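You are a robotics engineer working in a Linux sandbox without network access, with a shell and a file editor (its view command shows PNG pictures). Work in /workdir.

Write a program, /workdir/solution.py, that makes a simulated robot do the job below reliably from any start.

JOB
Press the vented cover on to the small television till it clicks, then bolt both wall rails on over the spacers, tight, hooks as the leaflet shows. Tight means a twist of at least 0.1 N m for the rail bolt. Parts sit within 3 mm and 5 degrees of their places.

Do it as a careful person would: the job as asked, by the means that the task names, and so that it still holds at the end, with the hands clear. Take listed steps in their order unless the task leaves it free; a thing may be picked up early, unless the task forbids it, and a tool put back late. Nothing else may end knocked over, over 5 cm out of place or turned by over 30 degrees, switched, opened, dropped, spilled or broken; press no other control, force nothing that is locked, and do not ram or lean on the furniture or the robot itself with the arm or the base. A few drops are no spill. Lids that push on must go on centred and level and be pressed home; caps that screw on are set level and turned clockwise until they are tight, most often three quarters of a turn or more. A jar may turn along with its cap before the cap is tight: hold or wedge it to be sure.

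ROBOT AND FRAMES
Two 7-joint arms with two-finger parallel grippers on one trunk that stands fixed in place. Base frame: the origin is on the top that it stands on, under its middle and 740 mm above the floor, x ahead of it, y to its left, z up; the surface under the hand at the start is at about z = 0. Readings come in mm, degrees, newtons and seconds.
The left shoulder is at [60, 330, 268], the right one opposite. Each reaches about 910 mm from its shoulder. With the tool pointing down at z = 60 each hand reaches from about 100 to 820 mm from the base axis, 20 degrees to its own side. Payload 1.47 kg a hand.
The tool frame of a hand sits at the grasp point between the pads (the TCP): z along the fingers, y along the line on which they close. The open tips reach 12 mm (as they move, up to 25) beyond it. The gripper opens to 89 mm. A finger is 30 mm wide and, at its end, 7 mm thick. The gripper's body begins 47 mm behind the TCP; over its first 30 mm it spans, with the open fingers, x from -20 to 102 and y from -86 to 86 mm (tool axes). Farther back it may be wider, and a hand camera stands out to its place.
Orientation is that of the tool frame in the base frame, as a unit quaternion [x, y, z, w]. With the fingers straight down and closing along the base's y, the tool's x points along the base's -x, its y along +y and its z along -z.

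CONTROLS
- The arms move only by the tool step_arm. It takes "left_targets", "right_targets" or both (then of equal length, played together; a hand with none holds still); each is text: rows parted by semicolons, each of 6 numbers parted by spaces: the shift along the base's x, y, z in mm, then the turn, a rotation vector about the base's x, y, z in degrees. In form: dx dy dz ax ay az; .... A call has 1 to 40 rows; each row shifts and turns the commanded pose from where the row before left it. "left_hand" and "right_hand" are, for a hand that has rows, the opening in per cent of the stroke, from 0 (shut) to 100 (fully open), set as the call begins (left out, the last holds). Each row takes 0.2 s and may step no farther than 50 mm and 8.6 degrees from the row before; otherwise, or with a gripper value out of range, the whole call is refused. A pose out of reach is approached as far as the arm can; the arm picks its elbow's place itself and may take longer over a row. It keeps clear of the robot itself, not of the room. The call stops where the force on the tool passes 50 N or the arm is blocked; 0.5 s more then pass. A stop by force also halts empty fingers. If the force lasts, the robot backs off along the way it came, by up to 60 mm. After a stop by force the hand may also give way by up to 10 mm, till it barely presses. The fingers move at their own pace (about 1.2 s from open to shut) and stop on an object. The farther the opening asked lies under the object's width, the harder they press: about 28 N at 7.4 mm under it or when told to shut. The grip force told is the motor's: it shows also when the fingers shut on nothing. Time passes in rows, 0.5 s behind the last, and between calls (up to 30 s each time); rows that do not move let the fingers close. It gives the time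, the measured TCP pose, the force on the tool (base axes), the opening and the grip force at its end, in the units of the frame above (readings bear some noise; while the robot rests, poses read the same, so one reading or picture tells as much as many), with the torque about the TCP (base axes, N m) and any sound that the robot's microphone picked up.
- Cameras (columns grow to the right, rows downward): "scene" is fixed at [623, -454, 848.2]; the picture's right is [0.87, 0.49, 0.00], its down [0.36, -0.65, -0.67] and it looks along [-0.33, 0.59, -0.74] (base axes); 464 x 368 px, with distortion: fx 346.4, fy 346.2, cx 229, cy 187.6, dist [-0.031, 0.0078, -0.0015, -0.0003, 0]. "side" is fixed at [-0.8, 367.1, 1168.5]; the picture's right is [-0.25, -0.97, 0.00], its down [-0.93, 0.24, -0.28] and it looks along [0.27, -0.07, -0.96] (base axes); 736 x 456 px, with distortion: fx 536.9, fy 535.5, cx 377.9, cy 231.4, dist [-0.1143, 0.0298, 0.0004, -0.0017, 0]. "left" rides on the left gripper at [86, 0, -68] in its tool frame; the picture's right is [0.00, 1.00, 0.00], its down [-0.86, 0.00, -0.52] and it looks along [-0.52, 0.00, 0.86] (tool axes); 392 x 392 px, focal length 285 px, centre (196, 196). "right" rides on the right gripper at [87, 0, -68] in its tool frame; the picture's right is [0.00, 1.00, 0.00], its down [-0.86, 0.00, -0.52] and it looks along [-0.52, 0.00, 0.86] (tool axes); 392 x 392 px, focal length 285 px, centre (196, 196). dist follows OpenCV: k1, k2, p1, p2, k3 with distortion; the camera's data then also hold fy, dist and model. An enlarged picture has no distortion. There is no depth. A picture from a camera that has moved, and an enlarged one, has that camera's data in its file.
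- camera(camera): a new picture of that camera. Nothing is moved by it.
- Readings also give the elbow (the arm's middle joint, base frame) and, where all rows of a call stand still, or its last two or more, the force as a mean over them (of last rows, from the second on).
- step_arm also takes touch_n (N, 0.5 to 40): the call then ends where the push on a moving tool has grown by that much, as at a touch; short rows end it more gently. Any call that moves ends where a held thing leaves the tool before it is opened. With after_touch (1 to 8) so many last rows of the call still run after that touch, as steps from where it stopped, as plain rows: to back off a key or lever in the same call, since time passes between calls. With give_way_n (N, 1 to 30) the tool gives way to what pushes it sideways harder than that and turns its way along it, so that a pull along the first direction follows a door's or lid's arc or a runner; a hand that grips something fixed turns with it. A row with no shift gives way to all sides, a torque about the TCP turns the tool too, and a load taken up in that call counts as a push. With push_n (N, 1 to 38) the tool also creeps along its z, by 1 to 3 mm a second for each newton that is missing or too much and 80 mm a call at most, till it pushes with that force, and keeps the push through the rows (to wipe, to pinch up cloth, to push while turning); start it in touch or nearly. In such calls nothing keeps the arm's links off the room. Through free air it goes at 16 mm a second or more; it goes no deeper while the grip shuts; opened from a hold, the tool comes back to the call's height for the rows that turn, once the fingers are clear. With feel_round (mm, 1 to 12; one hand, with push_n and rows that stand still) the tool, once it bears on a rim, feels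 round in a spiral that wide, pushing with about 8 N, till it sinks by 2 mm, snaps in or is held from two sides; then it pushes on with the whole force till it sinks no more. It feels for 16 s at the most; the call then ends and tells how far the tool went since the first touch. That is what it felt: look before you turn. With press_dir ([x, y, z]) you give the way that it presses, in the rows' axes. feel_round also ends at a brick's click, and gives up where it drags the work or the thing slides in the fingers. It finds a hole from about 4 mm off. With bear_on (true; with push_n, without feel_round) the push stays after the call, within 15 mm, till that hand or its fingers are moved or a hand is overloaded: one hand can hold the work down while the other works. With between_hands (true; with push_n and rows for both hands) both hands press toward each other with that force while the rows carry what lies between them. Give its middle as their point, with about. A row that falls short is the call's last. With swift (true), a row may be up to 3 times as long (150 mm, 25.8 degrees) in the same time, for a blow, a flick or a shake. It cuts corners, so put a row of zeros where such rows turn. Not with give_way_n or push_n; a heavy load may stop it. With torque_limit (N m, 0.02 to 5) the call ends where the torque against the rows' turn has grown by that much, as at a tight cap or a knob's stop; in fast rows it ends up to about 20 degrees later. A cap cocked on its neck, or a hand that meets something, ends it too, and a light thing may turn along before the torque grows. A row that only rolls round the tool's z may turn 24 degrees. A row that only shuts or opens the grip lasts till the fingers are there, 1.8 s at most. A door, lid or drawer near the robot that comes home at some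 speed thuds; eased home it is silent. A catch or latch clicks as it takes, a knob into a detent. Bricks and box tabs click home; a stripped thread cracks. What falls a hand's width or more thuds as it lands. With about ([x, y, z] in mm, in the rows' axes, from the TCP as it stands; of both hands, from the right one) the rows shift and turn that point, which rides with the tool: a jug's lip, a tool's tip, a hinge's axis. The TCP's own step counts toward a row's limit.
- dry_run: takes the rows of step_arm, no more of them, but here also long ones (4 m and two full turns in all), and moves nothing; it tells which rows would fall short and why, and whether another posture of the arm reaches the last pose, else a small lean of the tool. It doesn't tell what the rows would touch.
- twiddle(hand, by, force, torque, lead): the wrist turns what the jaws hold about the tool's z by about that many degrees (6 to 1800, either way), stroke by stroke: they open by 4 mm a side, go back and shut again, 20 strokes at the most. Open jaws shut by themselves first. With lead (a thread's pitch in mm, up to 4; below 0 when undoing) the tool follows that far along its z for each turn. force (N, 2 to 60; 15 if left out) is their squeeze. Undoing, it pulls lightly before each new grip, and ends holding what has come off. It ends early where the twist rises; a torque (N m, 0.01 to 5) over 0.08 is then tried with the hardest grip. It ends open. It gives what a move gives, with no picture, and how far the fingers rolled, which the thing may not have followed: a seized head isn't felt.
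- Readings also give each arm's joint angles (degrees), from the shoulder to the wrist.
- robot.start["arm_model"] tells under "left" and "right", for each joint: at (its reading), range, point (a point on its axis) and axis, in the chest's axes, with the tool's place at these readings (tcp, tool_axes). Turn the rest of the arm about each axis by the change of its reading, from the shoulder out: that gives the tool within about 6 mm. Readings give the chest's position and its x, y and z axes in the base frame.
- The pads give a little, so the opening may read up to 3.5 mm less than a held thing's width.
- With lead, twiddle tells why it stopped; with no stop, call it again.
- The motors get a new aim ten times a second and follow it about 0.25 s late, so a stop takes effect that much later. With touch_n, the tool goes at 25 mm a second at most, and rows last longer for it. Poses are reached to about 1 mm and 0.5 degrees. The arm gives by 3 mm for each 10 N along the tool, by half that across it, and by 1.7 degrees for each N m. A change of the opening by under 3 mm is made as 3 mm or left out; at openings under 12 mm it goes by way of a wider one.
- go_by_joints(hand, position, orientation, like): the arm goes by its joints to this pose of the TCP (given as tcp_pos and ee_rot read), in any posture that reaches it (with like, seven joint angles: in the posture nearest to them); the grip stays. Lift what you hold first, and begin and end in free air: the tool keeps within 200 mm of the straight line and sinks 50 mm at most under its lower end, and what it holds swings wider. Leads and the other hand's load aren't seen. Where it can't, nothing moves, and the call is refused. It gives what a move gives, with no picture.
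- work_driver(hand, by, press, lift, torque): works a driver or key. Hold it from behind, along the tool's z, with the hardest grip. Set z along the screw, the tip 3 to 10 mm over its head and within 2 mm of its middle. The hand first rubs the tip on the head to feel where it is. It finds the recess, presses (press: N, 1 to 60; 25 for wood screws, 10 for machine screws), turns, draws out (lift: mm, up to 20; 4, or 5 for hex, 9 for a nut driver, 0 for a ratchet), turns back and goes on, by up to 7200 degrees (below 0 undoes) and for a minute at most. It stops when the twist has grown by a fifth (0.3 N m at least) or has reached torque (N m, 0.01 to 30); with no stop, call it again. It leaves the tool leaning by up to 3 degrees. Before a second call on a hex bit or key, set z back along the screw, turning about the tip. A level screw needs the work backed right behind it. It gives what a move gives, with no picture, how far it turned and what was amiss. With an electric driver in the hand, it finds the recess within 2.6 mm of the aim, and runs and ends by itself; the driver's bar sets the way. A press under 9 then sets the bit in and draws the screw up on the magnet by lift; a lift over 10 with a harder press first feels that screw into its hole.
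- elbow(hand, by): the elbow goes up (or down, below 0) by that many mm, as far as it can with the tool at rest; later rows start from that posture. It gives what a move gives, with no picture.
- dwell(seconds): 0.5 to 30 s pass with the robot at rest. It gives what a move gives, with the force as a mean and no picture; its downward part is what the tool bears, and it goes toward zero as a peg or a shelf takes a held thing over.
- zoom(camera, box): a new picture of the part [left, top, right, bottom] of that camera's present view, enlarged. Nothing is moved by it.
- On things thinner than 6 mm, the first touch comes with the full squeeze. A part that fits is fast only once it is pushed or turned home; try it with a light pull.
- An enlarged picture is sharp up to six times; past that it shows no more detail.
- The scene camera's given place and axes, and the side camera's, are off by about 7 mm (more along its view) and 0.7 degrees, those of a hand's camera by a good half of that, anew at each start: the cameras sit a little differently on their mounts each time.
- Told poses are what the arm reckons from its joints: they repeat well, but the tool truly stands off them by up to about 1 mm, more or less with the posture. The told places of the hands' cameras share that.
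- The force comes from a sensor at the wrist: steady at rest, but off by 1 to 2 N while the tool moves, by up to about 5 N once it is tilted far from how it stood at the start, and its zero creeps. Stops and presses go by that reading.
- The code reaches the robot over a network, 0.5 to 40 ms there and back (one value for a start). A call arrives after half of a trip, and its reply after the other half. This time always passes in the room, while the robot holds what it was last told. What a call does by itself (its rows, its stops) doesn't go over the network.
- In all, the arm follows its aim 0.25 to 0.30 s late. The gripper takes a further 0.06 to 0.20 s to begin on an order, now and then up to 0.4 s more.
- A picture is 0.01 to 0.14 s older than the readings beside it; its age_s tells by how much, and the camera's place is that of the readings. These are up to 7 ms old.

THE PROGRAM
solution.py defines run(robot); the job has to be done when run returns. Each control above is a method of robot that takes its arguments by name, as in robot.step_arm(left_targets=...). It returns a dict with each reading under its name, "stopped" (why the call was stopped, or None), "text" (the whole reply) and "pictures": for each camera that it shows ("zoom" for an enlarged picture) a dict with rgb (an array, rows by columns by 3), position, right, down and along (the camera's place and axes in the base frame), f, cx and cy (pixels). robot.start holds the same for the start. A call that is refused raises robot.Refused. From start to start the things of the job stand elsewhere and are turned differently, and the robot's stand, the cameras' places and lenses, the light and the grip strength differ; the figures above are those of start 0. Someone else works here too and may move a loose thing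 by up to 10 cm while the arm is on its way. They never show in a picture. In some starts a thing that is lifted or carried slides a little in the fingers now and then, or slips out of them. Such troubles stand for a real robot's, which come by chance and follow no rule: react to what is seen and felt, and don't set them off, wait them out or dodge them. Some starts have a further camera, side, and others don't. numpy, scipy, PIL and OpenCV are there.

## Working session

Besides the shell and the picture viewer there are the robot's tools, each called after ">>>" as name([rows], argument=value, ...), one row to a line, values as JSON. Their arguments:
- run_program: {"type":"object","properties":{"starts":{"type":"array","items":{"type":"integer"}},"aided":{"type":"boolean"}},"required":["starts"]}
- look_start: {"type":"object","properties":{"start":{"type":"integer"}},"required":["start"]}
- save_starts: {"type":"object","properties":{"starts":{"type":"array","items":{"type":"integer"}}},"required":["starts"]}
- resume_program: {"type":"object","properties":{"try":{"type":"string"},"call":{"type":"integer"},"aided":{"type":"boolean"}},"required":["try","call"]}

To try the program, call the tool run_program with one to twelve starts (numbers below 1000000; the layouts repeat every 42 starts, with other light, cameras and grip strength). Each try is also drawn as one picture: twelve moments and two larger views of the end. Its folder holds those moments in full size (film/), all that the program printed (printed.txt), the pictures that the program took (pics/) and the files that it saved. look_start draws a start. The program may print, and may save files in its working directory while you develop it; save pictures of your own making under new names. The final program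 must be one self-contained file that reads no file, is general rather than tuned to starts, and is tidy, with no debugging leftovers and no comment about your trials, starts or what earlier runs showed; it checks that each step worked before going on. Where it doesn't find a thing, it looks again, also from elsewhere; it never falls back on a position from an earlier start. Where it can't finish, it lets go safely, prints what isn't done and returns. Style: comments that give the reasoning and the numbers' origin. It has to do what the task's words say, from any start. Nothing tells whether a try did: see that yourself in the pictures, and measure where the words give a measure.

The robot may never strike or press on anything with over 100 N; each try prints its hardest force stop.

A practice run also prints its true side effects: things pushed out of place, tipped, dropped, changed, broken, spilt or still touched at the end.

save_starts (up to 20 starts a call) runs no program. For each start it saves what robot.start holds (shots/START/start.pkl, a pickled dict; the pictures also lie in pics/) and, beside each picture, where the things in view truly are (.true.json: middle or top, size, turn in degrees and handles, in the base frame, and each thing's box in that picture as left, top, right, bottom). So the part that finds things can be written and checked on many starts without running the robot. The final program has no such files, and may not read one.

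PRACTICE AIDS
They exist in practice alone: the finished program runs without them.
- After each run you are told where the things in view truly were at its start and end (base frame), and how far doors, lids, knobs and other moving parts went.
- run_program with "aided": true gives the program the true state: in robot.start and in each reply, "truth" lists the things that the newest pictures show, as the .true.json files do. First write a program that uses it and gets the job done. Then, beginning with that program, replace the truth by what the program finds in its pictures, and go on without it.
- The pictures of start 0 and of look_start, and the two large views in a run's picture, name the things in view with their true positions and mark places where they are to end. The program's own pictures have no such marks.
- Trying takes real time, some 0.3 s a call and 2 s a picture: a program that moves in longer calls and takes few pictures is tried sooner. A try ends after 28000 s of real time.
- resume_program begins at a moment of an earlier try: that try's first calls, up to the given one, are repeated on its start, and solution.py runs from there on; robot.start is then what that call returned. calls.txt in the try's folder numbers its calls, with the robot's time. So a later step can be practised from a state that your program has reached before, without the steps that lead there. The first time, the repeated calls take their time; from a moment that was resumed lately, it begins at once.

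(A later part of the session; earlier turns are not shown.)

```bash
cd /workdir; cat src/p0_head.py src/p1_geom.py src/p2_arm.py
```

```text
"""Fit the vented cover, four spacers, two wall rails and four bolts to a small television.

The order is the leaflet's: cover (pressed till it snaps), spacers, rails with their hooks toward
the top of the set, bolts, and last the electric driver, which then goes back into its block.

All is found with the two hand cameras, which are first calibrated on the television's four brass
bosses. Each part is measured before it is gripped, again in the fingers, and again where it ends.

Units are mm, degrees and newtons. Sizes of parts and furniture were measured in camera pictures;
those of the hand and its limits come from the robot's description.
"""
from contextlib import suppress
from dataclasses import dataclass, field, replace

import cv2
import numpy as np
from scipy import ndimage
from scipy.optimize import least_squares
from scipy.sparse.csgraph import dijkstra
from scipy.spatial.transform import Rotation


class Trouble(Exception):
    """A step did not work; the caller may try it another way."""


# ------------------------------------------------------------------------------------ geometry

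UP = np.array([0.0, 0.0, 1.0])


def norm(v):
    return np.linalg.norm(v, axis=-1)


def wrap(degrees, period=360.0):
    return (degrees + period / 2) % period - period / 2


def bearing(v):
    return np.degrees(np.arctan2(v[..., 1], v[..., 0]))


def spin(axis, degrees):
    """Rotation matrices about a unit axis, one for each angle."""
    k = np.cross(np.eye(3), axis)
    a = np.radians(np.asarray(degrees, float))[..., None, None]
    return np.eye(3) + np.sin(a) * k + (1 - np.cos(a)) * (k @ k)


def down(yaw, pitch=0.0):
    """Tool axes with the fingers down and the camera looking toward `yaw`.

    The fingers always close level. A positive pitch raises the camera over them.
    """
    return spin(UP, yaw) @ spin([0, 1, 0], pitch) @ np.diag([-1.0, 1.0, -1.0])


def grid(*axes):
    """All combinations of the given values, one column for each axis."""
    return [a.ravel() for a in np.meshgrid(*axes, indexing="ij")]


@dataclass
class Pose:
    p: np.ndarray
    R: np.ndarray = field(default_factory=lambda: np.eye(3))

    def __post_init__(self):
        self.p = np.array(self.p, float)

    def __call__(self, points):
        return np.asarray(points, float) @ self.R.T + self.p

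    def __mul__(self, other):
        return Pose(self(other.p), self.R @ other.R)

    def inverse(self):
        return Pose(-self.p @ self.R, self.R.T)

    def shifted(self, by):
        return Pose(self.p + by, self.R)

    @property
    def yaw(self):
        return float(bearing(self.R[:, 0]))

    @property
    def tilt(self):
        return float(np.degrees(np.arccos(np.clip(self.R[2, 2], -1, 1))))


def nudge(v):
    """A pose from a shift and a rotation vector in degrees."""
    return Pose(v[:3], Rotation.from_rotvec(np.transpose(v[3:6]), degrees=True).as_matrix())


def level(x, y, z=0.0, yaw=0.0):
    return Pose([x, y, z], spin(UP, yaw))


def match(points, places):
    """The level pose that takes points as near as can be to their places."""
    a, b = points @ [1, 1j, 0], places @ [1, 1j, 0]
    turn = np.angle(np.vdot(a - a.mean(), b - b.mean()))
    shift = b.mean() - a.mean() * np.exp(1j * turn)
    return level(shift.real, shift.imag, 0, np.degrees(turn))


def turn_between(start, end):
    """The rotation vector, in degrees, that takes one set of axes to another."""
    return Rotation.from_matrix(end @ start.T).as_rotvec(degrees=True)


# ---------------------------------------------------------------------------- arm and hand model

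STROKE = 88.8
CAMERA_PLACE = np.array([86.7, 0.0, -68.2])
CAMERA_AXES = np.array([[0, 1, 0], [-0.856, 0, -0.517], [-0.517, 0, 0.856]]).T
WRIST_REACH = 645.0     # shoulder to wrist is 649 with the elbow straight, where control is poor
JOINT_MARGIN = 4.0


def finger_reach(opening):
    """How far the tips stand beyond the TCP: 12 open, 25 shut, as they swing on 55 mm links."""
    return np.sqrt(55.0**2 - (35.5 - (STROKE - opening) / 2) ** 2) - 30.0


def hand_balls(opening):
    """The hand as balls (x, y, z, radius) in the tool frame; the first 32 are the fingers."""
    tip, half = finger_reach(opening), opening / 2
    balls = [(x, s * (half + 3.5), tip - back, 3.5)
             for s in (-1, 1) for back in (3.5, 10) for x in np.linspace(-11.5, 11.5, 5)]
    balls += [(x, s * (half + 6), tip - back, 6.5)
              for s in (-1, 1) for back in (19, 31) for x in (-9, 0, 9)]
    for s in (-1, 1):
        balls += [(0, s * (half + 10), tip - 48, 16), (0, s * (half + 22), -48, 20),
                  (0, s * 18, -85, 40), (0, s * 18, -120, 40)]
    balls += [(-25, 0, -105, 28), (*CAMERA_PLACE, 24), (58, 0, -100, 20),
              (0, 0, -170, 50), (0, 0, -215, 55)]
    return np.array(balls)


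class Chain:
    """Kinematics of one arm, for many postures at once."""

    def __init__(self, start, side):
        model = start["arm_model"][side]
        chest = Pose(start["chest position"], np.array(start["chest axes"]).T)
        self.zero = np.array(model["at"])
        self.low, self.high = np.array(model["range"]).T
        self.low[1] = -75.0     # leaning back farther folds the hand on to the shoulder
        self.points = chest(model["point"])
        self.axes = np.array(model["axis"]) @ chest.R.T
        self.axes /= norm(self.axes)[:, None]
        self.tool = chest * Pose(model["tcp"], np.array(model["tool_axes"]).T)
        self.shoulder = self.points[1]

    def forward(self, q):
        """Tool places and axes, and each joint's point and axis."""
        q = np.atleast_2d(q)
        R, t = np.tile(np.eye(3), (len(q), 1, 1)), np.zeros((len(q), 3))
        points, axes = [], []
        for i in range(7):
            points.append(R @ self.points[i] + t)
            axes.append(R @ self.axes[i])
            R = R @ spin(self.axes[i], q[:, i] - self.zero[i])
            t = points[i] - R @ self.points[i]
        return R @ self.tool.p + t, R @ self.tool.R, np.stack(points, 1), np.stack(axes, 1)

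    def pose(self, q):
        p, R, _, _ = self.forward(q)
        return Pose(p[0], R[0])

    def solve(self, p, R, q, rounds=25):
        """Damped least squares from q, the way the arm's own controller moves; (q, reached)."""
        q = np.array(np.atleast_2d(q))
        low, high = self.low + JOINT_MARGIN, self.high - JOINT_MARGIN
        free = np.ones_like(q)
        for _ in range(rounds):
            tcp, axes, points, joints = self.forward(q)
            # 200 mm for a radian weighs a turn like the shift that it gives the wrist.
            miss = np.c_[p - tcp, 100 * np.cross(axes, R, axis=-2).sum(-1)]
            if norm(miss).max() < 0.05:
                break
            J = np.concatenate([np.cross(joints, tcp[:, None] - points), 200 * joints], -1)
            push = np.linalg.solve((J * free[..., None]).mT @ J + 60 * np.eye(6), miss[..., None])
            wish = np.degrees(J @ push)[..., 0]
            step = wish * free
            q = np.clip(q + step * (20 / np.maximum(20, abs(step).max(1)))[:, None], low, high)
            free = np.where((q <= low) & (wish < 0) | (q >= high) & (wish > 0), 0.0, 1.0)
        facing = (axes * R).sum((-1, -2)) > 2.9
        return q, (norm(miss) < 0.5) & facing & (norm(points[:, 4] - self.shoulder) < WRIST_REACH)

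    def postures(self, p, R, swivel=0.0):
        """Solve from a plain elbow-up posture that faces each target, the elbow swung aside."""
        q = np.tile([0.0, -10.0, swivel, 120.0, 0.0, 70.0, 0.0], (len(p), 1))
        wrist = p - 150 * R[..., 2]
        ahead = self.forward(q[0])[0][0] - self.shoulder
        q[:, 0] = wrap(bearing(wrist - self.shoulder) - bearing(ahead)) * self.axes[0, 2]
        _, axes, _, joints = self.forward(q)
        roll = np.arctan2((np.cross(axes[..., 1], R[..., 1]) * joints[:, 6]).sum(-1),
                          (axes[..., 1] * R[..., 1]).sum(-1))
        q[:, 6] = np.degrees(roll)
        return self.solve(p, R, q)

    def strain(self, q):
        """A cost that grows near the joints' ends, with a twisted arm and at full stretch."""
        room = np.minimum(q - self.low, self.high - q)
        stretch = norm(self.forward(q)[2][:, 4] - self.shoulder)
        return ((np.maximum(0, 18 - room) ** 2).sum(-1) / 100 + abs(q[:, [2, 4]]).sum(-1) / 80
                + np.maximum(0, stretch - WRIST_REACH + 30) / 15)

    def balls(self, q, hand):
        """Centres and radii of the balls that stand for the hand and, last six, the links."""
        tcp, axes, points, _ = self.forward(q)
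        shoulder, elbow, wrist = points[:, 1], points[:, 3], points[:, 4]
        links = [(2 * shoulder + elbow) / 3, (shoulder + 2 * elbow) / 3, elbow,
                 (2 * elbow + wrist) / 3, (elbow + 2 * wrist) / 3, wrist]
        centres = np.concatenate([hand[:, :3] @ axes.mT + tcp[:, None], np.stack(links, 1)], 1)
        return centres, np.r_[hand[:, 3], 80, 80, 115, 75, 70, 90]


def prism(centre, yaw, half_x, half_y, top, rounding=0.0):
    """An obstacle that stands on the table: a box, or with `rounding` a cylinder."""
    return [centre[0], centre[1], yaw, half_x, half_y, rounding, top]


def prism_gaps(points, prisms):
    """The distance from each point to the nearest prism, negative inside."""
    x, y, yaw, half_x, half_y, rounding, top = np.array(prisms, np.float32).T
    px, py, pz = np.moveaxis(points.astype(np.float32), -1, 0)[..., None]
    c, s = np.cos(np.radians(yaw)), np.sin(np.radians(yaw))
    u = abs((px - x) * c + (py - y) * s) - half_x
    v = abs((py - y) * c - (px - x) * s) - half_y
    aside = np.hypot(np.maximum(u, 0), np.maximum(v, 0)) + np.minimum(np.maximum(u, v), 0) - rounding
    above = pz - top
    outside = np.hypot(np.maximum(aside, 0), np.maximum(above, 0))
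    return (outside + np.minimum(np.maximum(aside, above), 0)).min(-1)


def ball_gaps(points, balls):
    return (norm(points[..., None, :] - balls[:, :3]) - balls[:, 3]).min(-1)


# ----------------------------------------------------------------------------------- the things

# Each kind as solids (x, y, half length, half width, rounding, bottom, top) in its own frame, whose
# origin is the middle of its underside. x runs from the cover's label to its vents, along a rail
# to its hook and along the blocks. The driver's origin is its tip.
SHAPES = {
    "cover": [(0, 0, 80, 85, 0, 0, 23), (5, 0, 35, 18, 0, 23, 39)],
    "spacer": [(0, 0, 0, 0, 8, 0, 14)],
    "rail": [(0, 0, 100, 16.9, 0, 0, 2), (0, -16, 99.9, 1, 0, 0.1, 12), (0, 16, 99.9, 1, 0, 0.1, 12),
             (90, 0, 10, 15, 0, 24, 26), (99, 0, 0.9, 14.9, 0, 1, 25)],
    "bolt": [(0, 0, 0, 0, 3, 0, 22), (0, 0, 0, 0, 5.5, 22, 26)],
    "driver": [(0, 0, 21, 21, 0, 90, 220), (0, 0, 8, 34, 0, 95, 110), (0, 0, 0, 0, 4, 0, 90)],
    "tool block": [(0, 0, 53, 35, 0, 0, 70)],
    "bolt block": [(0, 0, 68, 15, 0, 0, 18)],
}
BOSS_TOP = 55.0
BOSSES = np.array([[-50, -50, 0], [50, -50, 0], [-50, 50, 0], [50, 50, 0]], float)
DRIVER_TOP = 226.0      # as it stands in its block, its tip 6 mm over the bench
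TRANSIT_GAP = 20.0
STILL = np.zeros(6)


@dataclass(eq=False)
class Thing:
    kind: str
    pose: Pose
    shape: list = None
    fitted: bool = False
    certain: bool = False                           # told by a close-up, which outranks wide views
    votes: int = 0                                  # signs seen that a rail's hook is at this end

    def __post_init__(self):
        self.shape = self.shape or SHAPES[self.kind]

    @property
    def toppled(self):
        return self.pose.tilt > 20

    def solids(self, count=24):
        """The corners of each of its convex solids, in its own frame."""
        a = (np.arange(count) + 0.5) * 2 * np.pi / count
        round_ = np.c_[np.cos(a), np.sin(a)]
        return [np.unique([(*p, z) for p in np.sign(round_) * (length, width) + rounding * round_ + (x, y)
                           for z in (bottom, top)], axis=0)
                for x, y, length, width, rounding, bottom, top in self.shape]

    def points(self):
        """Its corners and the points half way between them, close enough to test for a collision."""
        return np.concatenate([np.unique((s[:, None] + s).reshape(-1, 3) / 2, axis=0) for s in self.solids(4)])

    def middle(self):
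        return self.pose([0, 0, max(solid[-1] for solid in self.shape) / 2])

    def prisms(self):
        if self.toppled:
            corners = self.pose(np.concatenate(self.solids()))
            return [prism(self.middle(), 0, 0, 0, corners[:, 2].max(), norm((corners - self.middle())[:, :2]).max())]
        return [prism(self.pose([x, y, 0]), self.pose.yaw, length, width, self.pose.p[2] + top, rounding)
                for x, y, length, width, rounding, _, top in self.shape]


class Room:
    """What the arms have to keep clear of."""

    def __init__(self):
        self.tv = None      # on the table under the middle of the bosses, x toward the set's top
        self.things = []
        self.surveyed = False
        # The mast between the arms leans back from a clamp at the origin and carries a camera.
        self.mast = np.array([(-0.25 * (z - 120), 0, z, 25) for z in range(120, 760, 40)]
                             + [(-150, 0, 800, 110)])

    def furniture(self):
        prisms = [prism((0, 0), 0, 0, 0, 50, 57), prism((0, 0), 0, 0, 0, 130, 40)]     # the clamp
        if self.tv is None:     # the driver or the leaflet could be anywhere ahead
            return prisms + [prism((600, 0), 0, 200, 900, 270)]
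        # (x, y, half depth, half width, top) from the set: its mat, itself, its bay, the leaflet
        # leaning back in four steps, the wall behind the bench and the shelf to its left.
        boxes = [(10, 0, 150, 240, 10), (7, 0, 136, 217, 36), (0, 0, 85, 90, BOSS_TOP)]
        boxes += [(210 + 48 * i, 0, 26, 215, 67 * (i + 1)) for i in range(4)]
        boxes += [(500, 0, 100, 2000, 2000), (-400, 940, 410, 250, 2000)]
        return prisms + [prism(self.tv([x, y, 0]), self.tv.yaw, a, b, top) for x, y, a, b, top in boxes]

    def on_bench(self, points, margin=0.0):
        """Which of these points are over the bench top, which is 1210 mm wide, the set midway."""
        x, y, _ = np.moveaxis(self.tv.inverse()(points), -1, 0)
        return (abs(y) < 605 - margin) & (x < 360 - margin) & (points[..., 0] > -40 + margin)

    def prisms(self, ignore=()):
        prisms = self.furniture() + [p for t in self.things if t not in ignore for p in t.prisms()]
        if self.tv and not self.surveyed:   # the driver could stand anywhere beside the set
            prisms += [prism(self.tv([200, side * 450, 0]), self.tv.yaw, 160, 180, 230) for side in (-1, 1)]
        return prisms


# ------------------------------------------------------------------------------------- the arms

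class Link:
    """Passes calls to the robot and keeps its newest readings."""

    def __init__(self, robot):
        self.robot = robot
        self.readings = dict(robot.start)

    def __call__(self, control, **arguments):
        try:
            reply = getattr(self.robot, control)(**arguments)
        except self.robot.Refused as refusal:
            raise Trouble(f"{control} was refused: {refusal}") from refusal
        self.readings.update(reply)
        return reply


class Arm:
    def __init__(self, link, side, room):
        self.link, self.side, self.room = link, side, room
        self.chain = Chain(link.robot.start, side)
        self.base = self.chain.shoulder * [1, 1, 0]
        self.other = None
        self.aim = self.pose            # the commanded pose, from which rows count
        self.camera_error = np.zeros(6)
        self.held = None                # the thing in the fingers
        self.grip = None                # and its pose in the tool frame
        self.width = None               # the opening with which it was taken
        self.home = None                # and where it was taken from
        self.parked = False

    def read(self, name):
        return np.array(self.link.readings[f"{self.side}_{name}"], float)

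    @property
    def pose(self):
        return Pose(self.read("tcp_pos"), Rotation.from_quat(self.read("ee_rot")).as_matrix())

    @property
    def q(self):
        return self.read("joint angles")

    @property
    def opening(self):
        return float(self.read("opening"))

    @property
    def load(self):
        """Where the held thing is."""
        return self.pose * self.grip

    # Clearance and routes

    def column(self):
        return [prism(self.base, 0, 0, 0, 14, 64), prism(self.base, 0, 0, 0, 230, 47)]

    def body(self):
        """The whole arm as balls, where it is now."""
        centres, radii = self.chain.balls(self.q, hand_balls(self.opening)[32:])
        return np.c_[centres[0], radii + 25]

    def gaps(self, q, opening=None, ignore=(), snug=False, with_other=True):
        """For each posture the least gap between arm, hand or load and anything else.

        With `snug` the hand is at work: its load may touch, and the fingers' gaps count sixfold.
        """
        hand = hand_balls(self.opening if opening is None else opening)
        if self.held and not snug:
            corners = self.grip(self.held.points())
            hand = np.r_[hand, np.c_[corners, np.zeros(len(corners))]]
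        centres, radii = self.chain.balls(q, hand)
        prisms = self.room.prisms([self.held, *ignore]) + self.other.column()
        gap = prism_gaps(centres, prisms)
        # The robot refuses ways that come near the other shoulder and the arm folded over it.
        far = np.r_[self.room.mast, [(*(self.other.chain.shoulder + z * UP), 170) for z in (0, 120, 240)]]
        far = np.r_[far, self.other.body()] if with_other else far
        gap[:, 32:] = np.minimum(gap[:, 32:], ball_gaps(centres[:, 32:], far))
        gap[:, 32:] = np.minimum(gap[:, 32:], centres[:, 32:, 2])
        own = np.minimum(prism_gaps(centres[:, :-6], self.column()),
                         norm(centres[:, :-6] - self.chain.shoulder) - 85)
        own[:, 32:] -= 14       # the robot keeps its camera some 20 mm off its own body
        # Its fingers it keeps 78 mm off the column's axis, which begins 55 mm over the bench.
        axis = self.base + np.clip(centres[:, :32, 2:], 55, 268) * UP
        own[:, :32] = np.minimum(own[:, :32], norm(centres[:, :32] - axis) - 78)
        gap[:, :-6] = np.minimum(gap[:, :-6], own)
        gap -= radii
        gap[:, :32] *= 6 if snug else 1
        return gap.min(1)

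    def postures(self, p, R, swivels=(0, -50, 50), least_gap=6.0, **clearance):
        """The best posture for each pose and its cost, which is infinite where there is none."""
        best, costs = np.zeros((len(p), 7)), np.full(len(p), np.inf)
        for swivel in swivels:
            todo = np.flatnonzero(costs > 1.0)
            if not len(todo):
                break
            q, reached = self.chain.postures(p[todo], R[todo], swivel)
            todo, q = todo[reached], q[reached]
            if len(todo):
                gap = self.gaps(q, with_other=False, **clearance)
                cost = np.where(gap > least_gap, self.chain.strain(q) + np.maximum(0, 30 - gap) / 10, np.inf)
                better = cost < costs[todo]
                best[todo[better]], costs[todo[better]] = q[better], cost[better]
        return best, costs

    def is_free(self, start, end, need):
        steps = int(abs(end - start).max() / 2.5) + 2
        return self.gaps(np.linspace(start, end, steps)).min() >= need

    def route(self, goal):
        """Postures that lead to `goal`, by way of raised ones where the straight way is not free."""
        ends = np.array([self.q, goal])
        needs = np.minimum(TRANSIT_GAP, self.gaps(ends) - 2)
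        if self.is_free(*ends, needs.min()):
            return [goal]
        tcp, axes, _, _ = self.chain.forward(ends)
        end, rise, pull = grid([0, 1], [50, 120, 220], [0, 0.3, -0.4])
        raised = tcp[end] + rise[:, None] * UP + pull[:, None] * (self.base - tcp[end]) * [1, 1, 0]
        near, near_ok = self.chain.solve(raised, axes[end], ends[end])
        share, j2, j4 = grid(np.linspace(0, 1, 4), [-45, -20, 5], [100, 125, 145])
        between = ends[0] + share[:, None] * (ends[1] - ends[0])
        between[:, 1:6] = np.c_[j2, 0 * j2, j4, 0 * j2, 180 - j4 - j2]   # fingers down
        nodes = np.r_[near[near_ok], between]
        nodes = np.r_[ends, nodes[self.gaps(nodes) > TRANSIT_GAP]]
        needs = np.r_[needs, np.full(len(nodes) - 2, TRANSIT_GAP)]
        lengths = norm((nodes[:, None] - nodes) * [1, 1.5, 1, 1, 0.6, 0.6, 0.2]) + 20
        lengths[0, 1] = lengths[1, 0] = np.inf
        free = set()
        for _ in range(300):
            distance, before = dijkstra(lengths, indices=1, return_predecessors=True)
            if np.isinf(distance[0]):
                break
            path = [0]
            while path[-1] != 1:
                path.append(before[path[-1]])
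            for a, b in zip(path, path[1:]):
                if (a, b) not in free and not self.is_free(nodes[a], nodes[b], min(needs[[a, b]])):
                    lengths[a, b] = lengths[b, a] = np.inf
                    break
                free.add((a, b))
            else:
                return list(nodes[path[1:]])
        raise Trouble(f"the {self.side} arm has no free way")

    # Moves

    def travel(self, goal):
        """Go to a posture through free air, in pieces short enough to stay on the checked line."""
        self.parked = False
        for waypoint in self.route(goal):
            pieces = int(abs(waypoint - self.q)[:6].max() / 60) + 1
            for q in np.linspace(self.q, waypoint, pieces + 1)[1:]:
                pose = self.chain.pose(q)
                reply = self.link("go_by_joints", hand=self.side, position=pose.p.tolist(), like=q.tolist(),
                                  orientation=Rotation.from_matrix(pose.R).as_quat().tolist())
                self.aim = self.pose if reply["stopped"] else pose
                if reply["stopped"]:
                    raise Trouble(f"the {self.side} arm was stopped: {reply['stopped']}")

    def targets(self, rows):
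        return {f"{self.side}_targets": ";".join(" ".join(f"{v:.3f}" for v in row) for row in rows)}

    def step(self, rows, opening=None, **options):
        """Play rows of step_arm and keep track of the commanded pose."""
        self.parked = False
        if opening is not None:
            options[f"{self.side}_hand"] = float(np.clip(100 * opening / STROKE, 0, 100))
        reply = self.link("step_arm", **self.targets(rows), **options)
        total = np.sum(rows, 0)
        self.aim = Pose(self.aim.p + total[:3], nudge(total).R @ self.aim.R)
        if reply["stopped"] or "push_n" in options or "out of reach" in reply["text"]:
            self.aim = self.pose
        return reply

    def rows_to(self, target, stride):
        whole = np.r_[target.p - self.aim.p, turn_between(self.aim.R, target.R)]
        count = int(min(38, max(norm(whole[:3]) / stride, norm(whole[3:]) / 8) + 1))
        return [whole / count] * count

    def can_move(self, target):
        return "would fall short" not in self.link("dry_run", **self.targets(self.rows_to(target, 15)))["text"]

    def move(self, target, stride=35.0, **options):
        """Go straight to a pose, by `stride` mm a row at most, and come to rest there."""
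        return self.step(self.rows_to(target, stride) + [STILL], **options)

    def settle(self, target, within=0.4):
        """Go to a pose and trim what friction in the joints leaves, which is up to 0.7 mm."""
        self.move(target)
        for gain in (0.8, 0.6, 0.4, 0.4):
            miss = target.p - self.pose.p
            if norm(miss[:2]) < within and abs(miss[2]) < 1.5:
                return
            self.move(self.aim.shifted(gain * miss))
        if norm(target.p - self.pose.p) > 2:
            raise Trouble(f"the {self.side} hand does not get to its place")

    def rise(self, height, **options):
        return self.move(self.aim.shifted(height * UP), **options)

    def press(self, force, **options):
        return self.step([STILL] * 4, push_n=force, press_dir=[0, 0, -1], **options)

    def set_opening(self, opening):
        return self.step([STILL], opening)

    def park(self):
        """Fold the arm up high, turned as far from the middle of the bench as the shelf allows."""
        if self.parked:
            return
        turns = np.array([75.0, 50, 25, 0]) * np.sign(self.base[1])
        if self.room.tv is None and self.side == "left":
            turns = turns[-1:]      # the shelf's place is not known yet
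        q, costs = self.postures(self.base + spin(UP, turns) @ [250, 0, 450], down(turns + 180), [0])
        self.travel(q[np.argmin(costs - abs(turns) / 100)])
        self.parked = True

    # Pictures

    def camera(self, tool=None):
        """The camera's pose (x right, y down, z along its view) for a tool pose."""
        return (tool or self.pose) * Pose(CAMERA_PLACE, CAMERA_AXES) * nudge(self.camera_error)

    def picture(self, box):
        data = self.link("zoom", camera=self.side, box=[int(v) for v in box])["pictures"]["zoom"]
        # The picture's axes are told to more digits than the tool's quaternion.
        u, _, vt = np.linalg.svd(np.array([data["right"], data["down"], data["along"]]).T @ CAMERA_AXES.T)
        tool = Pose(self.read("tcp_pos"), u @ vt)
        centre = np.array([data["cx"], data["cy"]]) - 0.5       # told for pixel corners
        return Shot(data["rgb"].astype(np.float32), data["f"], centre, tool, self.camera(tool), self.opening)

    def look(self, target, width):
        """An enlarged picture of about `width` mm round a point."""
        x, y, depth = self.camera().inverse()(target)
        half = int(np.clip(FOCAL * width / depth / 2, 33, PICTURE / 2))     # sharp up to six times
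        corner = np.clip(np.round(FOCAL * np.array([x, y]) / depth + PICTURE / 2 - half), 0, PICTURE - 2 * half)
        return self.picture([*corner, *(corner + 2 * half)])

    def panorama(self):
        """The whole view at twice the resolution, put together from its quarters."""
        if not self.held and self.opening < 80:
            self.set_opening(STROKE)
        half = PICTURE // 2
        shots = [self.picture([x, y, x + half, y + half]) for y in (0, half) for x in (0, half)]
        # Each quarter has an exposure of its own, so match them along their seams.
        a, b, c, d = (shot.rgb for shot in shots)
        upper = np.hstack([a, b * a[:, -2:].sum() / b[:, :2].sum()])
        lower = np.hstack([c, d * c[:, -2:].sum() / d[:, :2].sum()])
        return replace(shots[0], rgb=np.vstack([upper, lower * upper[-2:].sum() / lower[:2].sum()]))


def viewpoints(target, distance, yaw, pitch):
    """Tool places and axes from which the camera looks at a point."""
    R = down(yaw, pitch)
    return target - R @ CAMERA_PLACE - (R @ CAMERA_AXES[:, 2]) * np.asarray(distance)[..., None], R
```

```bash
cd /workdir; cat src/p3_vis.py
```

```text
# --------------------------------------------------------------------------------------- vision

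PICTURE = 392
FOCAL = 284.6


@dataclass
class Shot:
    rgb: np.ndarray
    f: float
    centre: np.ndarray
    tool: Pose
    camera: Pose
    opening: float

    def project(self, points):
        v = (points - self.camera.p) @ self.camera.R
        return self.f * v[..., :2] / np.maximum(v[..., 2:], 1e-3) + self.centre

    def on_plane(self, pixels, z):
        """Where the rays through these pixels meet the level plane at height z."""
        flat = (np.asarray(pixels, float) - self.centre) / self.f
        rays = np.concatenate([flat, np.ones_like(flat[..., :1])], -1) @ self.camera.R.T
        return self.camera.p + rays * ((z - self.camera.p[2]) / np.minimum(rays[..., 2:], -1e-3))

    def pixel_size(self, points):
        return norm(points - self.camera.p) / self.f

    def shows(self, points, border=3):
        pixels = self.project(points)
        return ((pixels > border) & (pixels < len(self.rgb) - 1 - border)).all(-1)

    def is_behind_finger(self, point):
        fingers, ray = hand_balls(self.opening)[:40], point - self.camera.p
        return (norm(np.cross(self.tool(fingers[:, :3]) - self.camera.p, ray / norm(ray))) < fingers[:, 3] + 4).any()

    def sample(self, pixels, image=None):
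        """The picture's values at these pixels, NaN outside it."""
        image = self.rgb if image is None else image
        return cv2.remap(image, np.clip(pixels, -9, 9999).astype(np.float32), None, cv2.INTER_LINEAR,
                         borderValue=(np.nan,) * 3)

    def showing(self, image):
        """The same view with a one-channel image in place of its colours."""
        return replace(self, rgb=np.dstack([image] * 3).astype(np.float32))

    def plan(self, frame, half, cell, image=None):
        """The level plane of `frame` as seen from straight above, and each cell's place."""
        steps = np.arange(-half, half + cell / 2, cell)
        places = frame(np.stack(np.meshgrid(steps, steps, [0.0], indexing="ij"), -1)[:, :, 0])
        return self.sample(self.project(places), image), places


# An outline is an array of edge points: place, tangent and polarity. Tangents run anticlockwise
# round a patch that is lighter (+1) or darker (-1) than its surroundings, or just different (0).

def circle(radius, centre, polarity, count=40, arc=(0, 360)):
    a = np.radians(np.linspace(*arc, count, endpoint=False))
    c, s = np.cos(a), np.sin(a)
    return np.c_[radius * np.c_[c, s, 0 * a] + centre, -s, c, 0 * a, np.full(count, polarity)]


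def line(start, end, polarity, count=12):
    along = np.subtract(end, start) / norm(np.subtract(end, start))
    return np.c_[np.linspace(start, end, count), np.tile([*along, polarity], (count, 1))]


def oblong(x, half_x, half_y, z, polarity, spacing=3.0):
    """The sides of a rectangle on the x axis, without its corners, which may be rounded."""
    corners = np.array([(x + i * half_x, j * half_y, z) for i, j in ((1, -1), (1, 1), (-1, 1), (-1, -1))])
    return np.concatenate([line(0.8 * a + 0.2 * b, 0.2 * a + 0.8 * b, polarity, int(0.6 * norm(b - a) / spacing) + 2)
                           for a, b in zip(corners, np.roll(corners, -1, 0))])


def moved(outline, pose):
    return np.c_[pose(outline[:, :3]), outline[:, 3:6] @ pose.R.T, outline[:, 6]]


def pierced(outline, eye, depth):
    """The rim of a hole as seen from `eye`: where its wall shows, the lower edge bounds the view."""
    inward = np.cross(UP, outline[:, 3:6])
    outline = outline.copy()
    outline[:, 2] -= depth * (((eye - outline[:, :3]) * inward).sum(-1) > 0)
    return outline


def normals_in(shot, points, tangents):
    """Pixels of outline points and the outward normals there."""
    pixels = shot.project(points)
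    along = shot.project(points + 0.1 * tangents) - pixels
    return pixels, along[..., ::-1] * [-1, 1] / (norm(along)[..., None] + 1e-9)


def contrast(shot, image, pixels, across, polarity):
    """The step in an image from outside to inside, zero where the picture ends."""
    step = shot.sample(pixels - across, image) - shot.sample(pixels + across, image)
    return np.nan_to_num(np.where(polarity == 0, norm(step) / 1.7, polarity * step.mean(-1)))


def search(shot, outline, start, spans, grain):
    """Try all shifts and turns within `spans`, `grain` mm apart; gives the one with the clearest edges."""
    steps = grain * np.repeat([1, np.degrees(1 / norm(outline[:, :3]).max())], 3)
    moves = np.column_stack(grid(*(np.linspace(-span, span, 2 * int(np.ceil(span / step)) + 1)
                                   for span, step in zip(spans, steps))))
    band = max(1.5, 0.8 * grain / shot.pixel_size(start.p))
    image = np.log(cv2.GaussianBlur(shot.rgb, (0, 0), band / 2) + 10)
    scores = []
    for some in np.array_split(moves, len(moves) // 3000 + 1):
        R = (start.R @ nudge(some.T).R).mT
        pixels, normals = normals_in(shot, outline[:, :3] @ R + start(some[:, None, :3]), outline[:, 3:6] @ R)
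        # Many faint edges count for more than a few glaring ones.
        scores.append(np.tanh(contrast(shot, image, pixels, band * normals, outline[:, 6]) / 0.2).mean(1))
    return moves[np.argmax(np.concatenate(scores) - 0.03 * norm(moves / np.maximum(spans, 1e-9)))]


def find_edges(shot, image, outline, reach):
    """Look `reach` mm to both sides of each outline point for the clearest edge.

    Gives the pixels found, the normals there, and which points found an edge.
    """
    pixels, normals = normals_in(shot, outline[:, :3], outline[:, 3:6])
    offsets = np.maximum(reach / shot.pixel_size(outline[:, :3]), 2.5)[:, None] * np.linspace(-1, 1, 41)
    line_up = pixels[:, None] + offsets[..., None] * normals[:, None]
    step = contrast(shot, image, line_up, 1.5 * normals[:, None], outline[:, 6:])
    best = (step * (1 - 0.5 * np.linspace(-1, 1, 41) ** 2))[:, 1:-1].argmax(1) + 1
    rows = np.arange(len(best))
    before, peak, after = (step[rows, best + k] for k in (-1, 0, 1))
    between = np.clip(0.5 * (after - before) / np.maximum(2 * peak - before - after, 1e-6), -1, 1)
    found = pixels + (offsets[rows, best] + between * (offsets[:, 1] - offsets[:, 0]))[:, None] * normals
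    return found, normals, peak > 2 + 0.04 * shot.sample(found[None], image)[0].mean(-1)    # over the grain


def fit(shot, outline, start, spans, grain):
    """Move an outline on to a picture's edges; gives its pose and the share of points that agree.

    `spans` tells how far each of the shifts and turns in the outline's own frame may be off.
    One more unknown takes up the blur, which makes light patches grow.
    """
    image = cv2.GaussianBlur(shot.rgb, (0, 0), 1.0)
    size = shot.pixel_size(start(outline[:, :3]))
    scales = np.r_[spans, 0.15]
    free = scales > 0

    def unpack(x):
        full = np.zeros(7)
        full[free] = x * scales[free]
        return start * nudge(full), full[6]

    def misses(x):
        pose, growth = unpack(x)
        across = ((shot.project(pose(outline[:, :3])) - pixels) * normals).sum(-1)
        return across * size + growth * outline[:, 6]

    x = np.r_[search(shot, outline, start, spans, grain), 0][free] / scales[free]
    for reach in grain * np.array([1.5, 0.9, 0.6]):
        pixels, normals, clear = find_edges(shot, image, moved(outline, unpack(x)[0]), reach)
        scale = max(reach / 4, size.mean())
        x = least_squares(lambda x: np.r_[misses(x)[clear] / scale, x], x, loss="cauchy", max_nfev=12).x
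    pose = unpack(x)[0]
    agree = clear & (abs(misses(x)) < np.maximum(0.35 * grain, 1.2 * size))
    return pose, float(agree.sum() / max(shot.shows(pose(outline[:, :3])).sum(), len(outline) / 2))


def radii(half, cell):
    steps = np.arange(-half, half + cell / 2, cell)
    return np.hypot(steps[:, None], steps)


def mean_over(image, mask):
    return cv2.filter2D(image, -1, mask.astype(np.float32) / mask.sum(), borderType=cv2.BORDER_REPLICATE)


def ring_scores(shot, frame, half, inner, outer, cell=0.7):
    """For each place round `frame`: how much lighter a ring is there than its middle and its rim.

    A mere hole has no `outer` radius, and a light spot no `inner` one.
    """
    view, places = shot.plan(frame, half, cell)
    light = np.log(np.nan_to_num(view @ [1, 1, -1], nan=60.0).clip(0) + 10)    # brass counts as light
    edge = outer or inner + 3
    r = radii(cell * np.ceil((edge + 3) / cell), cell)
    ring = mean_over(light, (r > inner + 0.5) & (r < edge - 0.5))
    scores = [ring - mean_over(light, r < inner - 0.5)] if inner else []
    if outer:       # each quarter of the rim has to be darker, as it is not along a mere edge
        rim, offsets = (r > outer + 0.5) & (r < outer + 3), np.indices(r.shape) - len(r) // 2
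        quarters = [mean_over(light, rim & (sign * o > abs(other))) for o, other in (offsets, offsets[::-1]) for sign in (-1, 1)]
        scores.append(2 * ring - np.max(quarters, 0) - np.mean(quarters, 0))
    return np.min(scores, 0), places


def find_ring(shot, place, inner, outer, reach):
    """The exact middle of such a ring within `reach` of a place, or None."""
    scores, places = ring_scores(shot, Pose(place), reach + 12, inner, outer, 0.35)
    scores[norm(places - place) > reach] = -1
    start = Pose(places.reshape(-1, 3)[scores.argmax()])
    # The light spot is a bolt's head, and its 1 mm chamfer may be lit or dark.
    outlines = [circle(inner, 0, -1)] if inner else [circle(outer - 1, 0, 1), circle(outer, -UP, 1)]
    pose, agreement = max((fit(shot, outline, start, [1.5, 1.5, 0, 0, 0, 0], 0.5) for outline in outlines),
                          key=lambda result: result[1])
    note("  ring", round(agreement, 2), round(scores.max(), 2))
    return pose.p if agreement > 0.45 and scores.max() > 0.1 else None


def find_slot(shot, start):
    """The middles of a rail's slot and of the faint bore of the spacer under it, or None."""
    rim = pierced(oblong(0, 6, 3.5, 2, 1, 0.6), start.inverse()(shot.camera.p), 2)
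    slot, slot_agrees = fit(shot, rim, start, [6, 4, 0, 0, 0, 0], 0.6)
    # The slot is hardly wider than the bore, of which only the two ends are sure to show.
    ends = np.r_[circle(3.2, 0, -1, 14, (-50, 57)), circle(3.2, 0, -1, 14, (130, 237))]
    bore, bore_agrees = fit(shot, ends, slot, [3.6, 1.6, 0, 0, 0, 0], 0.4)
    note("  slot", round(slot_agrees, 2), round(bore_agrees, 2), ((slot.p - bore.p) @ start.R)[:2].round(1))
    return (slot.p, bore.p) if slot_agrees > 0.55 and bore_agrees > 0.4 else None


def find_square(maps, places, yaws):
    """The best four scores, one from each map, that lie as the bosses do; gives their frame and mean."""
    cell = norm(places[1, 0] - places[0, 0])
    ahead = bearing(places[1, 0] - places[0, 0])
    maps = [ndimage.maximum_filter(np.clip(scores, 0, 0.6), 3) + 0.05 * scores for scores in maps]
    best = (-np.inf, None)
    for yaw in yaws:
        offsets = np.round(BOSSES @ spin(UP, yaw).T / cell).astype(int)[:, :2]
        total = sum(ndimage.shift(scores, -offset, order=0) for scores, offset in zip(maps, offsets)) / 4
        at = np.unravel_index(total.argmax(), total.shape)
        if total[at] > best[0]:
            best = (total[at], level(*places[at], ahead + yaw))
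    return best[1], best[0]


def find_board(shot):
    """The middle of the green circuit board in the set's open bay, or None."""
    view, places = shot.plan(level(350, 0, 45), 420, 3)
    red, green, blue = np.moveaxis(np.nan_to_num(view), -1, 0)
    share = ndimage.uniform_filter(((green > 1.2 * red + 3) & (green > blue)).astype(float), 27)
    if share.max() < 0.25:      # it is 62 by 125 mm and fills over half of this 81 mm window
        return None
    patches = ndimage.label(share > 0.6 * share.max())[0]
    return places[patches == patches.flat[share.argmax()]].mean(0)


BOSS = np.r_[circle(8.25, 0, 1), circle(2.6, 0, -1, 20)]


def calibrate(sightings, tv):
    """Fit the camera's mounting error and the bosses' place to (shot, boss, pixel) sightings."""
    def misses(x):
        bosses = (tv * level(x[6], x[7], BOSS_TOP + x[8], x[9]))(BOSSES)
        errors = []
        for shot, boss, pixel in sightings:
            shot.camera = shot.tool * Pose(CAMERA_PLACE, CAMERA_AXES) * nudge(x)
            errors.append((shot.project(bosses[boss]) - pixel) * shot.pixel_size(bosses[boss]))
        # The mount is said to be off by about 4 mm, most along the view, and by 0.4 degrees.
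        return np.r_[np.ravel(errors), 0.2 * x[:6] / [3, 3, 6, 0.4, 0.4, 0.4], 0.2 * x[8] / 0.3]

    result = least_squares(misses, np.zeros(10), loss="soft_l1", f_scale=0.3)
    x = result.x
    return x[:6], tv * level(x[6], x[7], 0, x[9]), float(np.sqrt(np.mean(result.fun**2)))
```

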